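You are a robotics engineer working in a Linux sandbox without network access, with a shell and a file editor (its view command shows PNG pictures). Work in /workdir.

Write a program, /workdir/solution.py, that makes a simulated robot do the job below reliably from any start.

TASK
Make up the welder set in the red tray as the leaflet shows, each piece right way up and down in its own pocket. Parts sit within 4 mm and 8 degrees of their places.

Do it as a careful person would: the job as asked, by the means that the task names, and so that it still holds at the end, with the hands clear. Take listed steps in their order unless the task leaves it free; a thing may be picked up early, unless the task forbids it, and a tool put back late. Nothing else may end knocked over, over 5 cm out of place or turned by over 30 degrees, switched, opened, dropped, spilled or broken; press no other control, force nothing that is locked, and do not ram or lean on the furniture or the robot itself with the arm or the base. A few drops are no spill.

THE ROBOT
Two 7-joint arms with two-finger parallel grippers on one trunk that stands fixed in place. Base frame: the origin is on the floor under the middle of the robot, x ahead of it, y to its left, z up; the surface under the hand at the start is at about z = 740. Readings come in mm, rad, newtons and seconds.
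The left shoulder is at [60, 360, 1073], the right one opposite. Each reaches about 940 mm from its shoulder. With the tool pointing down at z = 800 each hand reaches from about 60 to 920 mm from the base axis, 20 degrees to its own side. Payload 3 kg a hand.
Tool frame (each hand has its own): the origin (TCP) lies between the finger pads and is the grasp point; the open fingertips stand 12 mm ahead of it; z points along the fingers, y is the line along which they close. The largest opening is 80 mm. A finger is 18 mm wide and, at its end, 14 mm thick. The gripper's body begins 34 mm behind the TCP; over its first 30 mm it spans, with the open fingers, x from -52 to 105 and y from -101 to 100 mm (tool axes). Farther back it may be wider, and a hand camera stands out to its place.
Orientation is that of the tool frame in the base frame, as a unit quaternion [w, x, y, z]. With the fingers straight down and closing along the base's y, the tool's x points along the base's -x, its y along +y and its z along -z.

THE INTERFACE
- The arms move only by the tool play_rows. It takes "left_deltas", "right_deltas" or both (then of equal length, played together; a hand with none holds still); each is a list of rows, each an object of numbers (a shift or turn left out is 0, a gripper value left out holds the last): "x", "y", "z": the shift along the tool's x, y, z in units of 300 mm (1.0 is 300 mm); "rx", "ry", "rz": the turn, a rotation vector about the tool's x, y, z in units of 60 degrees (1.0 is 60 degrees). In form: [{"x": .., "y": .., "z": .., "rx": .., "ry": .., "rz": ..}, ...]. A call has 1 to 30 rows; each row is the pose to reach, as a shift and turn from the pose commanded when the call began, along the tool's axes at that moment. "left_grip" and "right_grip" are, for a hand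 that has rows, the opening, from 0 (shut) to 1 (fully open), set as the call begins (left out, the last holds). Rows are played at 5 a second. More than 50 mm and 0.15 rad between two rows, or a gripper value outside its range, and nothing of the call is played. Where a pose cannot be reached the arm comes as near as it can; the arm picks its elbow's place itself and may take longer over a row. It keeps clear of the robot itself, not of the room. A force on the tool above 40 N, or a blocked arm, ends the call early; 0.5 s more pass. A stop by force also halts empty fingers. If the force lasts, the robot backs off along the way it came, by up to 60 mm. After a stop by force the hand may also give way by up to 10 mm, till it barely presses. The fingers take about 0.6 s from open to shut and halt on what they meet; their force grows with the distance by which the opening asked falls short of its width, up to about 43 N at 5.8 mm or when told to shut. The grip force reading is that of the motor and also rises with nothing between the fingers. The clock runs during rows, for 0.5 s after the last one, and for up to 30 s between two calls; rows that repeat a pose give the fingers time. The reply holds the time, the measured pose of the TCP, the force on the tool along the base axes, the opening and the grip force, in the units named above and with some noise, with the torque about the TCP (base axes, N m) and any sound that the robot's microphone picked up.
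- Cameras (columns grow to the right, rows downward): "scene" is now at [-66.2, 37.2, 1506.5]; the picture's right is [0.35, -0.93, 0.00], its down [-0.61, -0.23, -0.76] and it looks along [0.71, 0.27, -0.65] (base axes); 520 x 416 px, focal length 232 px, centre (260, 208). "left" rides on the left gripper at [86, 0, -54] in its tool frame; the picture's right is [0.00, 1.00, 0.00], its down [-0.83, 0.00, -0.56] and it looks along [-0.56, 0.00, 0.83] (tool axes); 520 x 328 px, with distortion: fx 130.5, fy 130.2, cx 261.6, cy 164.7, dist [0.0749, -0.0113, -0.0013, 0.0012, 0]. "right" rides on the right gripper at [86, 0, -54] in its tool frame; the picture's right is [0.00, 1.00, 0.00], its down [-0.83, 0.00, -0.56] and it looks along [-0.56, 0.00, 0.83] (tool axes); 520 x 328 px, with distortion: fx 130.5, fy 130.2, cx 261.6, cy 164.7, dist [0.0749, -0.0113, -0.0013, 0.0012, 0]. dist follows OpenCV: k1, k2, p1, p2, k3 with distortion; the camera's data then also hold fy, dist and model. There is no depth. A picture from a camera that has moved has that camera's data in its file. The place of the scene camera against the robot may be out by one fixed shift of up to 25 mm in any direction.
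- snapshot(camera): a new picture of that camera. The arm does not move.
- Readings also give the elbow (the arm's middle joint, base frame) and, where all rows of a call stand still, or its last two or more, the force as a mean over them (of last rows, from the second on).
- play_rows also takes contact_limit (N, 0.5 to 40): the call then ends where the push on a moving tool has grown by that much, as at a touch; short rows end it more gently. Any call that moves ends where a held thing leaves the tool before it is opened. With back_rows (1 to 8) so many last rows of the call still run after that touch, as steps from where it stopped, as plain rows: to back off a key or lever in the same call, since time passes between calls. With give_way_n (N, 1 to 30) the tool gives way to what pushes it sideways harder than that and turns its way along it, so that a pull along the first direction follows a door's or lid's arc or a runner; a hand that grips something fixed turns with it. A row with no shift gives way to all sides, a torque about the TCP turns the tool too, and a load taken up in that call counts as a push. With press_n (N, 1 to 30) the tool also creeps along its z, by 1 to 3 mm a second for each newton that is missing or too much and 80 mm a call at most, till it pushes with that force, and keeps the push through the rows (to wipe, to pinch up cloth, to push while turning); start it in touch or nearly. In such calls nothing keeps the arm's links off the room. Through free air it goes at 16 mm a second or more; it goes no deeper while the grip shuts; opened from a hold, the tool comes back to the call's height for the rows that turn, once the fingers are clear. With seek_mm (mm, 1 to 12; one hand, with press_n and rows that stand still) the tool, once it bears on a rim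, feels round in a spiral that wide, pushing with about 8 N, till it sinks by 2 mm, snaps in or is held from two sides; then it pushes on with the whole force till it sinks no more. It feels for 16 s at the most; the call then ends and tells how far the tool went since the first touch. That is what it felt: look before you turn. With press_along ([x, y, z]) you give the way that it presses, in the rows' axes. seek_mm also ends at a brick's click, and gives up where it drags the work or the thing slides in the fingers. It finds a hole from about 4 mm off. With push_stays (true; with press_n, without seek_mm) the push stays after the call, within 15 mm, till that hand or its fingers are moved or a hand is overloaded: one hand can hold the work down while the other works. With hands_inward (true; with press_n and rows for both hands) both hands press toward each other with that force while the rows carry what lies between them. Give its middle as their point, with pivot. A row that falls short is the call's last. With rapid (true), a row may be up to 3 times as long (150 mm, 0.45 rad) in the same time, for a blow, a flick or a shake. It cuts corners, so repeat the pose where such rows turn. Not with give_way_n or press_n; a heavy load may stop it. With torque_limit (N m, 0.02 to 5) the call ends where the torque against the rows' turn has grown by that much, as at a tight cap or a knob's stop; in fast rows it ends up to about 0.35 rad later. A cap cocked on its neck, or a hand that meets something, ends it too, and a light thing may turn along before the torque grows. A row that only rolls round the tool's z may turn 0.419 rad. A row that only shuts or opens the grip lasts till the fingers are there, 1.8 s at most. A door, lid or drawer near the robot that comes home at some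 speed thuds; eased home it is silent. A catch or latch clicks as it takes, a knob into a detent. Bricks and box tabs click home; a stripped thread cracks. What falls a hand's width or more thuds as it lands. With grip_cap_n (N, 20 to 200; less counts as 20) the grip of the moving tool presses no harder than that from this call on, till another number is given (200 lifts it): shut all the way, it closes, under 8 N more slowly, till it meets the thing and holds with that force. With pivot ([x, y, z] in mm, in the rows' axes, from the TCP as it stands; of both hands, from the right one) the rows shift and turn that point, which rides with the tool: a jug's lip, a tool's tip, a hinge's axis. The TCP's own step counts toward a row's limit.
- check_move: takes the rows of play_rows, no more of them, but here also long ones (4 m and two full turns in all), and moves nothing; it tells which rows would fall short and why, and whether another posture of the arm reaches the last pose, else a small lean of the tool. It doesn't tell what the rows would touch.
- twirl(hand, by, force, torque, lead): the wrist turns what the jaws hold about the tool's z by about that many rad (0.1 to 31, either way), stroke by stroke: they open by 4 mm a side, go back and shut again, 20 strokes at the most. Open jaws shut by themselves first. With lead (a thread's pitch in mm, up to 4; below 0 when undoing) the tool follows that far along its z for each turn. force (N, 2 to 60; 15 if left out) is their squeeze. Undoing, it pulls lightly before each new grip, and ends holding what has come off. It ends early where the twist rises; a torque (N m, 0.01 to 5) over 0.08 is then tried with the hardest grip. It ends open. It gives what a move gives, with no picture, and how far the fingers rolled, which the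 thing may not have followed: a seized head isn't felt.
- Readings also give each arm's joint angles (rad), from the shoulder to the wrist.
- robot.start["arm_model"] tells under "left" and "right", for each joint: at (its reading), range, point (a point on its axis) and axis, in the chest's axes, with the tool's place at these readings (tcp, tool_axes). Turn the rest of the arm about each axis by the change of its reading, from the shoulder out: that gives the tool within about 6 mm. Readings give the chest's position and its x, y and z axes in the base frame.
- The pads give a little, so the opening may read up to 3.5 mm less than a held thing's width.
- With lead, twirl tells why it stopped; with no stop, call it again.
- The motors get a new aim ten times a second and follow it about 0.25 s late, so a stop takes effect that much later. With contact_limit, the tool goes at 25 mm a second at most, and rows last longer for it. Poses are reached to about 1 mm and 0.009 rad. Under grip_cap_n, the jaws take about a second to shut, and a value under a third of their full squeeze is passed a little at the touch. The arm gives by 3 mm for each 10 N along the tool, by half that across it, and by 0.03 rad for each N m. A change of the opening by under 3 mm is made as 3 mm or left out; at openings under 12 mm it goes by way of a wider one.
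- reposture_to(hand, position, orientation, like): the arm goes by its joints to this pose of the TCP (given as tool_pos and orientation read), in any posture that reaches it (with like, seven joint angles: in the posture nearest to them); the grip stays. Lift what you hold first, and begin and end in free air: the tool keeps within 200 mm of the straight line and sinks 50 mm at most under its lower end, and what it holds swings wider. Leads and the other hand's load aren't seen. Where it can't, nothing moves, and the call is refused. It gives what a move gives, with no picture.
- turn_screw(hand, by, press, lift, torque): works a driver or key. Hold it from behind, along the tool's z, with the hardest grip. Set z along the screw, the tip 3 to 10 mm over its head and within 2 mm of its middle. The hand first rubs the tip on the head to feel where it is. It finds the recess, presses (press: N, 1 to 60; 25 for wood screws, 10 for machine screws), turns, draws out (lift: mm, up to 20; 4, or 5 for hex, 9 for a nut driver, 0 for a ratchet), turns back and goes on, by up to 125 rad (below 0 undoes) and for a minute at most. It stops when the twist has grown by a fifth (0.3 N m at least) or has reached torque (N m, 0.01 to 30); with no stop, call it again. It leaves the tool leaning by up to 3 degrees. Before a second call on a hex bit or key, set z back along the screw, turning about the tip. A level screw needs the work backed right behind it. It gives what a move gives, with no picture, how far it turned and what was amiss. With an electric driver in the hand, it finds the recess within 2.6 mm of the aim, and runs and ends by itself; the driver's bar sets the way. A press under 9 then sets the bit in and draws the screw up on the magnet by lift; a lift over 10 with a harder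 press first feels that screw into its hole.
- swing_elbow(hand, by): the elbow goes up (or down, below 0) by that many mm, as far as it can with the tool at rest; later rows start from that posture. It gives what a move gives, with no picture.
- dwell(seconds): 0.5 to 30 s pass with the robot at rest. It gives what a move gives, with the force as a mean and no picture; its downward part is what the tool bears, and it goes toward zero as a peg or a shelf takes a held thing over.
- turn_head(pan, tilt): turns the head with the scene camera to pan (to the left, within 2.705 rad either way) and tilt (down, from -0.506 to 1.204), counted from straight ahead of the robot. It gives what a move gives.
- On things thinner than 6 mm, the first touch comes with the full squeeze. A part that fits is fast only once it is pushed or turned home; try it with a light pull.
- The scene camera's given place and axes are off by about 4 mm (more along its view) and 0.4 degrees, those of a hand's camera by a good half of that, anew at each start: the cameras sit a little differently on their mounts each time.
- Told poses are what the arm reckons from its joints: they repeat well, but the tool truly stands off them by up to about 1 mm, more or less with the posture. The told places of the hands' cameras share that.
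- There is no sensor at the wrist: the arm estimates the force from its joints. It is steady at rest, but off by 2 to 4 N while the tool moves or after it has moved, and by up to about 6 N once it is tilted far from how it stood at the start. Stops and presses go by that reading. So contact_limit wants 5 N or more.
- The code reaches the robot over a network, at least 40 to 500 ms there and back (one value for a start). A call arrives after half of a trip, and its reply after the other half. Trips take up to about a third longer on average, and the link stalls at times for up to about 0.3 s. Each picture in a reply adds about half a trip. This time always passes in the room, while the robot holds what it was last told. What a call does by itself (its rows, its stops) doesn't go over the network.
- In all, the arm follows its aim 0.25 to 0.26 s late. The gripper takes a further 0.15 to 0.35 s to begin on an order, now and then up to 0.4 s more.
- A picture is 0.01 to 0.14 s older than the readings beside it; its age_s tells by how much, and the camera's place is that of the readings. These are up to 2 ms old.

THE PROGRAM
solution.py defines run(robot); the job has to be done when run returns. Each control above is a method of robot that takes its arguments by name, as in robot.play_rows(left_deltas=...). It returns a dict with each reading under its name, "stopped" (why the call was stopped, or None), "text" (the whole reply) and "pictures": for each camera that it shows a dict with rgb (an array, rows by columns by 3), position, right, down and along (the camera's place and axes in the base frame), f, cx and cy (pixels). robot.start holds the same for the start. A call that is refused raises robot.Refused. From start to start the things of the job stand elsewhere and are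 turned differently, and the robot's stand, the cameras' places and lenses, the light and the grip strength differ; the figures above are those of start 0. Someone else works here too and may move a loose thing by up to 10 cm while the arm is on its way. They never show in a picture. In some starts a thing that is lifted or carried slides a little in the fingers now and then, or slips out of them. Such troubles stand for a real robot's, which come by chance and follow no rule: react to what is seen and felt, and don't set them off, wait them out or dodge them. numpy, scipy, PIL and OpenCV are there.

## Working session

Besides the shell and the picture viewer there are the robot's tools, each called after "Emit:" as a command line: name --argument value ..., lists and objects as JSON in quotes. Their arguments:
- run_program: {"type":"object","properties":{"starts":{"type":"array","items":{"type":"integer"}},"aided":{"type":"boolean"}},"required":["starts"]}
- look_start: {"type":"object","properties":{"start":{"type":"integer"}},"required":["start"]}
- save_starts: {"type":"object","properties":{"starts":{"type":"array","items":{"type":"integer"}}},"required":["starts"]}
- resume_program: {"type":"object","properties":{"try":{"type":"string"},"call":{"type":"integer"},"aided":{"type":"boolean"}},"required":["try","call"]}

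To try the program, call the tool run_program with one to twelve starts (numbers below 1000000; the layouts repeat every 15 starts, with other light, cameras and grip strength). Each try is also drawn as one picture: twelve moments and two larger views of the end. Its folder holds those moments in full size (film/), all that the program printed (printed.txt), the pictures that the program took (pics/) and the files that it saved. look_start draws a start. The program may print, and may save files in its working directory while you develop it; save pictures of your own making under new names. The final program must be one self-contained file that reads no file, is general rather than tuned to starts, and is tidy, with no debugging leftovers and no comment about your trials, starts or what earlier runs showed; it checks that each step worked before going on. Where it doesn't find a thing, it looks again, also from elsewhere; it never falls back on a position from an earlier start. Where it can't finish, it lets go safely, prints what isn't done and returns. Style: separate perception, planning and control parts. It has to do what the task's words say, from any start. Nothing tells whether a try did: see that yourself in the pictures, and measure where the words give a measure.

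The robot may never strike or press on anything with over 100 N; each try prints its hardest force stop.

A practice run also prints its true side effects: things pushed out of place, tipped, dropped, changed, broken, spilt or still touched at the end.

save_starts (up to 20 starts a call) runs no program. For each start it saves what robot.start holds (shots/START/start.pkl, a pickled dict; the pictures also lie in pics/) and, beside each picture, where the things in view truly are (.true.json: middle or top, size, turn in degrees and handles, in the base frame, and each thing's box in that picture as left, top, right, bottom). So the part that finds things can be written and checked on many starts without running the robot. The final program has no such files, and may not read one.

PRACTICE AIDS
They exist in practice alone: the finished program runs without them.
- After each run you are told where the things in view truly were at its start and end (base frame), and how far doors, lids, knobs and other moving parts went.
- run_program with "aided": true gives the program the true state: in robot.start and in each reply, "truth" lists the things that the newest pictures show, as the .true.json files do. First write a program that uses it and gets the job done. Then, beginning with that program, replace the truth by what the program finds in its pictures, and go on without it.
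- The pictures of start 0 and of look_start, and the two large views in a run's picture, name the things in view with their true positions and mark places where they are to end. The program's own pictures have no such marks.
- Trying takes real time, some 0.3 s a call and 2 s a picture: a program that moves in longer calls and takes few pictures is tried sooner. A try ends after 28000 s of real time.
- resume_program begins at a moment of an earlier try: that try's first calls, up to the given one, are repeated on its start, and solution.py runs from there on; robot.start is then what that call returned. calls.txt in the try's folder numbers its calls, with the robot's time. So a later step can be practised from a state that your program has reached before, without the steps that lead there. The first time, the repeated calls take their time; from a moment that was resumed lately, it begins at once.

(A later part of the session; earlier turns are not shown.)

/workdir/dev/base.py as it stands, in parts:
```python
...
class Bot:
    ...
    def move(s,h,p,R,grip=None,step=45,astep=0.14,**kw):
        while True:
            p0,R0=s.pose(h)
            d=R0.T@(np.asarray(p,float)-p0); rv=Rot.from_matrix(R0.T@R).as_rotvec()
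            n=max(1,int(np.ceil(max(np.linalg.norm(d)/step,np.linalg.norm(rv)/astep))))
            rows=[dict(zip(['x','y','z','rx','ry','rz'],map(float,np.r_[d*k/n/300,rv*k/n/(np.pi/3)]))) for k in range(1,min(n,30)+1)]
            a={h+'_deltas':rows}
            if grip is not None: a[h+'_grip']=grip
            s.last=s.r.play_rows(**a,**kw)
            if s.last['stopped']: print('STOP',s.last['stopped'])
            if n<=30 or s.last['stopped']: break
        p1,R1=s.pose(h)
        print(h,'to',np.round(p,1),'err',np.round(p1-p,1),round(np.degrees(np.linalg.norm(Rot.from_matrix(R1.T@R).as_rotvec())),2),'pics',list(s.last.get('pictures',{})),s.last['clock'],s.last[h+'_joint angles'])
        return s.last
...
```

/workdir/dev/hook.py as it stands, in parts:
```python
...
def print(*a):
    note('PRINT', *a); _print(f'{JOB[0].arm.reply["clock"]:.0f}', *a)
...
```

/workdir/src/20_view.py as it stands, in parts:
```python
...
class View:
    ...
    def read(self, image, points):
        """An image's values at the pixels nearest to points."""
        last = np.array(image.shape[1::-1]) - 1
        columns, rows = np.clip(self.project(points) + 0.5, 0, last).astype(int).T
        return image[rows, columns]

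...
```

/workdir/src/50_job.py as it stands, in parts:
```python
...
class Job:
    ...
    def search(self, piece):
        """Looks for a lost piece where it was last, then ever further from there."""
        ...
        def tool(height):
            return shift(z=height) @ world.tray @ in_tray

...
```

Emit:
run_program --starts '[15,18,20,28]' --aided true

```text
start 15: the program ran to its end; ended at 3609 s after 1429 calls; force stops 0; side effects: none; picture: runs/015_start15/film.png
truly, at the start (base frame, mm): moulded set tray middle [610.0, 371.0, 752.0], turned -89.0 degrees; twenty millimetre socket die middle [726.0, -5.0, 754.0], turned 95.0 degrees; twenty millimetre spigot die middle [435.0, 377.0, 755.0], turned -40.0 degrees; twenty-five millimetre socket die middle [528.0, 54.0, 755.0], turned -78.0 degrees; twenty-five millimetre spigot die middle [817.0, 91.0, 756.0], turned 130.0 degrees; thirty-two millimetre socket die middle [666.0, 155.0, 756.0], turned -28.0 degrees; thirty-two millimetre spigot die middle [433.0, 227.0, 757.0], turned -45.0 degrees; forty millimetre socket die middle [447.0, 108.0, 758.0], turned -118.0 degrees; forty millimetre spigot die middle [499.0, -17.0, 759.0], turned 162.0 degrees; tested pipe welder middle [743.0, 669.0, 768.0], turned -1.0 degrees; welder stand middle [456.0, 745.0, 759.0], turned -58.0 degrees; wax marker middle [785.0, 796.0, 748.0], turned -86.0 degrees; round tape measure middle [350.0, 475.0, 751.0], turned -47.0 degrees; ceramic spacer middle [552.0, -95.0, 752.0], turned -90.0 degrees; ceramic spacer middle [500.0, -95.0, 752.0], turned -90.0 degrees; short spacer middle [605.0, -80.0, 747.0], turned -90.0 degrees
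truly, at the end (base frame, mm): moulded set tray middle [610.0, 371.0, 752.0], turned -89.0 degrees; twenty millimetre socket die middle [580.0, 504.0, 766.0], turned 94.0 degrees; twenty millimetre spigot die middle [520.0, 503.0, 769.0], turned -34.0 degrees; twenty-five millimetre socket die middle [573.0, 257.0, 768.0], turned -179.0 degrees; twenty-five millimetre spigot die middle [522.0, 449.0, 770.0], turned 140.0 degrees; thirty-two millimetre socket die middle [582.0, 389.0, 768.0], turned -24.0 degrees; thirty-two millimetre spigot die middle [522.0, 387.0, 771.0], turned -34.0 degrees; forty millimetre socket die middle [583.0, 319.0, 770.0], turned -118.0 degrees; forty millimetre spigot die middle [523.0, 318.0, 773.0], turned 169.0 degrees; tested pipe welder middle [669.0, 371.0, 776.0], turned -89.0 degrees; welder stand middle [539.0, 91.0, 759.0], turned 90.0 degrees; wax marker middle [549.0, 222.0, 765.0], turned 91.0 degrees; round tape measure middle [636.0, 480.0, 765.0], turned -41.0 degrees; leaflet middle [859.0, 373.0, 873.0], turned -88.0 degrees; mounting flange middle [515.0, -655.0, 747.0], turned -90.0 degrees; heat shield middle [510.0, -225.0, 747.0], turned -90.0 degrees
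120 25 mm socket die: INJECTED drop.
183 25 mm socket die: something has been moved.
246 25 mm socket die: something has been moved.
279 25 mm socket die: there is no way to take it.
334 25 mm socket die: it is not quite where it was.
340 25 mm socket die: something has been moved.
396 25 mm socket die: it is not quite where it was.
405 25 mm socket die: something has been moved.
438 25 mm socket die: something has been moved.
620 25 mm spigot die: something has been moved.
694 32 mm spigot die: INJECTED drop.
757 40 mm spigot die: INJECTED drop.
850 wax marker: INJECTED drop.
953 welder stand: INJECTED drop.
1016 welder stand: something has been moved.
1086 welder stand: something has been moved.
1146 welder stand: it is not quite where it was.
1165 welder stand: the fingers met something on the way down.
1224 welder stand: the fingers met something on the way down.
1294 welder stand: something has been moved.
1358 welder stand: something has been moved.
1427 welder stand: something has been moved.
1516 welder stand: something has been moved.
1589 welder stand: something has been moved.
1643 welder stand: there is no way to take it.
1722 welder stand: there is no way to take it.
1789 welder stand: something has been moved.
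1878 welder stand: something has been moved.
1945 welder stand: something has been moved.
2346 25 mm socket die: the arm fell short.
2664 25 mm socket die: the arm fell short.
3178 welder stand: something has been moved.
3274 welder stand: something has been moved.
3372 welder stand: it is not quite where it was.
3383 welder stand: the arm fell short.
3385 welder stand: the arm fell short.
3398 welder stand: something has been moved.
3448 welder stand: it is not quite where it was.
3451 welder stand: it is not quite where it was.
3510 welder stand: it does not go into its pocket.
3542 welder stand: it does not go into its pocket.
3545 welder stand: it has slid in the fingers.
3574 welder stand: it does not go into its pocket.
3609 Not done: 25 mm socket die, welder stand.

start 18: the program ran to its end; ended at 874 s after 389 calls; force stops 0; side effects: none; picture: runs/015_start18/film.png
truly, at the start (base frame, mm): moulded set tray middle [616.0, 384.0, 752.0], turned -84.0 degrees; twenty millimetre socket die middle [624.0, 127.0, 754.0], turned 46.0 degrees; twenty millimetre spigot die middle [770.0, 7.0, 755.0], turned 81.0 degrees; twenty-five millimetre socket die middle [435.0, 144.0, 755.0], turned 53.0 degrees; twenty-five millimetre spigot die middle [687.0, 117.0, 756.0], turned -83.0 degrees; thirty-two millimetre socket die middle [679.0, 42.0, 756.0], turned -166.0 degrees; thirty-two millimetre spigot die middle [347.0, 116.0, 757.0], turned 76.0 degrees; forty millimetre socket die middle [517.0, 94.0, 758.0], turned -157.0 degrees; forty millimetre spigot die middle [541.0, -17.0, 759.0], turned 48.0 degrees; tested pipe welder middle [620.0, 630.0, 768.0], turned 0.0 degrees; welder stand middle [570.0, 756.0, 759.0], turned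 -18.0 degrees; wax marker middle [657.0, 859.0, 748.0], turned -76.0 degrees; round tape measure middle [403.0, 485.0, 751.0], turned 62.0 degrees; ceramic spacer middle [500.0, -95.0, 752.0], turned -90.0 degrees; ceramic spacer middle [552.0, -95.0, 752.0], turned -90.0 degrees; short spacer middle [605.0, -80.0, 747.0], turned -90.0 degrees
truly, at the end (base frame, mm): moulded set tray middle [615.0, 384.0, 752.0], turned -84.0 degrees; twenty millimetre socket die middle [574.0, 514.0, 766.0], turned 43.0 degrees; twenty millimetre spigot die middle [513.0, 508.0, 769.0], turned 66.0 degrees; twenty-five millimetre socket die middle [580.0, 460.0, 767.0], turned 51.0 degrees; twenty-five millimetre spigot die middle [520.0, 455.0, 770.0], turned -75.0 degrees; thirty-two millimetre socket die middle [587.0, 398.0, 768.0], turned -169.0 degrees; thirty-two millimetre spigot die middle [526.0, 393.0, 771.0], turned 75.0 degrees; forty millimetre socket die middle [593.0, 329.0, 770.0], turned -156.0 degrees; forty millimetre spigot die middle [533.0, 324.0, 773.0], turned 46.0 degrees; tested pipe welder middle [674.0, 390.0, 776.0], turned -84.0 degrees; welder stand middle [564.0, 267.0, 769.0], turned -84.0 degrees; wax marker middle [568.0, 230.0, 765.0], turned -84.0 degrees; round tape measure middle [631.0, 496.0, 765.0], turned 64.0 degrees; leaflet middle [877.0, 377.0, 873.0], turned -91.0 degrees; mounting flange middle [515.0, -655.0, 747.0], turned -90.0 degrees; heat shield middle [510.0, -225.0, 747.0], turned -90.0 degrees
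106 20 mm socket die: INJECTED drop.
217 32 mm socket die: INJECTED drop.
334 20 mm spigot die: INJECTED drop.
365 20 mm spigot die: it is not quite where it was.
476 25 mm spigot die: INJECTED drop.
652 wax marker: it has slid in the fingers.
757 pipe welder: INJECTED drop.
874 The welder set is made up.

start 20: the program ran to its end; ended at 928 s after 495 calls; force stops 0; side effects: none; picture: runs/015_start20/film.png
truly, at the start (base frame, mm): moulded set tray middle [619.0, 361.0, 752.0], turned -84.0 degrees; twenty millimetre socket die middle [584.0, 94.0, 754.0], turned 68.0 degrees; twenty millimetre spigot die middle [415.0, 227.0, 755.0], turned 131.0 degrees; twenty-five millimetre socket die middle [355.0, 313.0, 755.0], turned 121.0 degrees; twenty-five millimetre spigot die middle [833.0, 76.0, 756.0], turned 101.0 degrees; thirty-two millimetre socket die middle [600.0, 27.0, 756.0], turned 105.0 degrees; thirty-two millimetre spigot die middle [452.0, 71.0, 757.0], turned 113.0 degrees; forty millimetre socket die middle [694.0, 140.0, 758.0], turned 0.0 degrees; forty millimetre spigot die middle [710.0, 66.0, 759.0], turned -20.0 degrees; tested pipe welder middle [609.0, 630.0, 768.0], turned 7.0 degrees; welder stand middle [576.0, 778.0, 759.0], turned -28.0 degrees; wax marker middle [712.0, 787.0, 748.0], turned 151.0 degrees; round tape measure middle [382.0, 577.0, 751.0], turned 118.0 degrees; ceramic spacer middle [500.0, -95.0, 752.0], turned -90.0 degrees; ceramic spacer middle [552.0, -95.0, 752.0], turned -90.0 degrees; short spacer middle [605.0, -80.0, 747.0], turned -90.0 degrees
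truly, at the end (base frame, mm): moulded set tray middle [619.0, 361.0, 752.0], turned -84.0 degrees; twenty millimetre socket die middle [576.0, 491.0, 766.0], turned 73.0 degrees; twenty millimetre spigot die middle [517.0, 484.0, 769.0], turned 131.0 degrees; twenty-five millimetre socket die middle [583.0, 438.0, 767.0], turned 100.0 degrees; twenty-five millimetre spigot die middle [523.0, 430.0, 770.0], turned 113.0 degrees; thirty-two millimetre socket die middle [590.0, 377.0, 769.0], turned 97.0 degrees; thirty-two millimetre spigot die middle [530.0, 369.0, 771.0], turned 129.0 degrees; forty millimetre socket die middle [598.0, 306.0, 770.0], turned -2.0 degrees; forty millimetre spigot die middle [538.0, 299.0, 773.0], turned -38.0 degrees; tested pipe welder middle [678.0, 367.0, 776.0], turned -83.0 degrees; welder stand middle [569.0, 243.0, 769.0], turned -83.0 degrees; wax marker middle [620.0, 353.0, 778.0], turned 78.0 degrees; round tape measure middle [634.0, 471.0, 765.0], turned 134.0 degrees; leaflet middle [874.0, 369.0, 873.0], turned -90.0 degrees; mounting flange middle [515.0, -655.0, 747.0], turned -90.0 degrees; heat shield middle [510.0, -225.0, 747.0], turned -90.0 degrees
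135 32 mm socket die: INJECTED drop.
254 25 mm spigot die: INJECTED drop.
308 32 mm spigot die: INJECTED drop.
390 40 mm spigot die: INJECTED drop.
453 tape measure: INJECTED drop.
489 tape measure: it has slid in the fingers.
516 tape measure: it slipped out of the fingers.
578 wax marker: INJECTED drop.
645 pipe welder: it slipped out of the fingers.
690 pipe welder: it slipped out of the fingers.
740 pipe welder: it does not go into its pocket.
766 pipe welder: it has slid in the fingers.
928 Not done: wax marker.

start 28: the program ran to its end; ended at 3696 s after 1710 calls; force stops 0; side effects: none; picture: runs/015_start28/film.png
truly, at the start (base frame, mm): moulded set tray middle [555.0, 380.0, 752.0], turned -86.0 degrees; twenty millimetre socket die middle [719.0, -38.0, 754.0], turned -110.0 degrees; twenty millimetre spigot die middle [329.0, 269.0, 755.0], turned 1.0 degrees; twenty-five millimetre socket die middle [678.0, 150.0, 755.0], turned -149.0 degrees; twenty-five millimetre spigot die middle [599.0, -27.0, 756.0], turned -67.0 degrees; thirty-two millimetre socket die middle [653.0, 46.0, 756.0], turned 163.0 degrees; thirty-two millimetre spigot die middle [448.0, 63.0, 757.0], turned -127.0 degrees; forty millimetre socket die middle [443.0, -24.0, 758.0], turned -87.0 degrees; forty millimetre spigot die middle [527.0, 93.0, 759.0], turned 41.0 degrees; tested pipe welder middle [620.0, 630.0, 768.0], turned 0.0 degrees; welder stand middle [533.0, 798.0, 759.0], turned 163.0 degrees; wax marker middle [666.0, 768.0, 748.0], turned 36.0 degrees; round tape measure middle [401.0, 647.0, 751.0], turned 126.0 degrees; ceramic spacer middle [552.0, -95.0, 752.0], turned -90.0 degrees; short spacer middle [605.0, -80.0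, 747.0], turned -90.0 degrees; ceramic spacer middle [500.0, -95.0, 752.0], turned -90.0 degrees
truly, at the end (base frame, mm): moulded set tray middle [556.0, 380.0, 752.0], turned -85.0 degrees; twenty millimetre socket die middle [523.0, 457.0, 772.0], turned -151.0 degrees; twenty millimetre spigot die middle [457.0, 505.0, 769.0], turned 3.0 degrees; twenty-five millimetre socket die middle [509.0, 630.0, 755.0], turned 105.0 degrees; twenty-five millimetre spigot die middle [461.0, 451.0, 770.0], turned -67.0 degrees; thirty-two millimetre socket die middle [528.0, 395.0, 768.0], turned 163.0 degrees; thirty-two millimetre spigot die middle [468.0, 390.0, 771.0], turned -129.0 degrees; forty millimetre socket die middle [534.0, 325.0, 770.0], turned -93.0 degrees; forty millimetre spigot die middle [474.0, 320.0, 773.0], turned 44.0 degrees; tested pipe welder middle [614.0, 385.0, 776.0], turned -85.0 degrees; welder stand middle [355.0, -217.0, 760.0], turned 93.0 degrees; wax marker middle [506.0, 226.0, 765.0], turned -21.0 degrees; round tape measure middle [574.0, 489.0, 765.0], turned 131.0 degrees; leaflet middle [879.0, 343.0, 873.0], turned -90.0 degrees; mounting flange middle [515.0, -655.0, 747.0], turned -90.0 degrees; heat shield middle [510.0, -225.0, 747.0], turned -90.0 degrees
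hort.
3582 welder stand: the arm fell short.
3583 welder stand: the arm fell short.
3584 welder stand: the arm fell short.
3585 welder stand: the arm fell short.
3586 welder stand: the arm fell short.
3587 welder stand: the arm fell short.
3588 welder stand: the arm fell short.
3589 welder stand: the arm fell short.
3590 welder stand: the arm fell short.
3592 welder stand: the arm fell short.
3593 welder stand: the arm fell short.
3622 20 mm socket die: the arm fell short.
3623 20 mm socket die: the arm fell short.
3624 20 mm socket die: the arm fell short.
3625 20 mm socket die: the arm fell short.
3626 20 mm socket die: the arm fell short.
3627 20 mm socket die: the arm fell short.
3628 20 mm socket die: the arm fell short.
3629 20 mm socket die: the arm fell short.
3630 20 mm socket die: the arm fell short.
3632 20 mm socket die: the arm fell short.
3633 20 mm socket die: the arm fell short.
3634 20 mm socket die: the arm fell short.
3635 20 mm socket die: the arm fell short.
3636 20 mm socket die: the arm fell short.
3637 20 mm socket die: the arm fell short.
3638 20 mm socket die: the arm fell short.
3639 25 mm socket die: the arm fell short.
3640 25 mm socket die: the arm fell short.
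3641 25 mm socket die: the arm fell short.
3642 25 mm socket die: the arm fell short.
3643 25 mm socket die: the arm fell short.
3644 25 mm socket die: the arm fell short.
3646 25 mm socket die: the arm fell short.
3647 25 mm socket die: the arm fell short.
3648 25 mm socket die: the arm fell short.
3649 25 mm socket die: the arm fell short.
3650 25 mm socket die: the arm fell short.
3651 25 mm socket die: the arm fell short.
3652 25 mm socket die: the arm fell short.
3653 25 mm socket die: the arm fell short.
3654 25 mm socket die: the arm fell short.
3655 25 mm socket die: the arm fell short.
3656 welder stand: the arm fell short.
3658 welder stand: the arm fell short.
3659 welder stand: the arm fell short.
3660 welder stand: the arm fell short.
3661 welder stand: the arm fell short.
3662 welder stand: the arm fell short.
3663 welder stand: the arm fell short.
3664 welder stand: the arm fell short.
3665 welder stand: the arm fell short.
3666 welder stand: the arm fell short.
3667 welder stand: the arm fell short.
3668 welder stand: the arm fell short.
3669 welder stand: the arm fell short.
3670 welder stand: the arm fell short.
3672 welder stand: the arm fell short.
3673 welder stand: the arm fell short.
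3696 Not done: 20 mm socket die, 25 mm socket die, welder stand.
```

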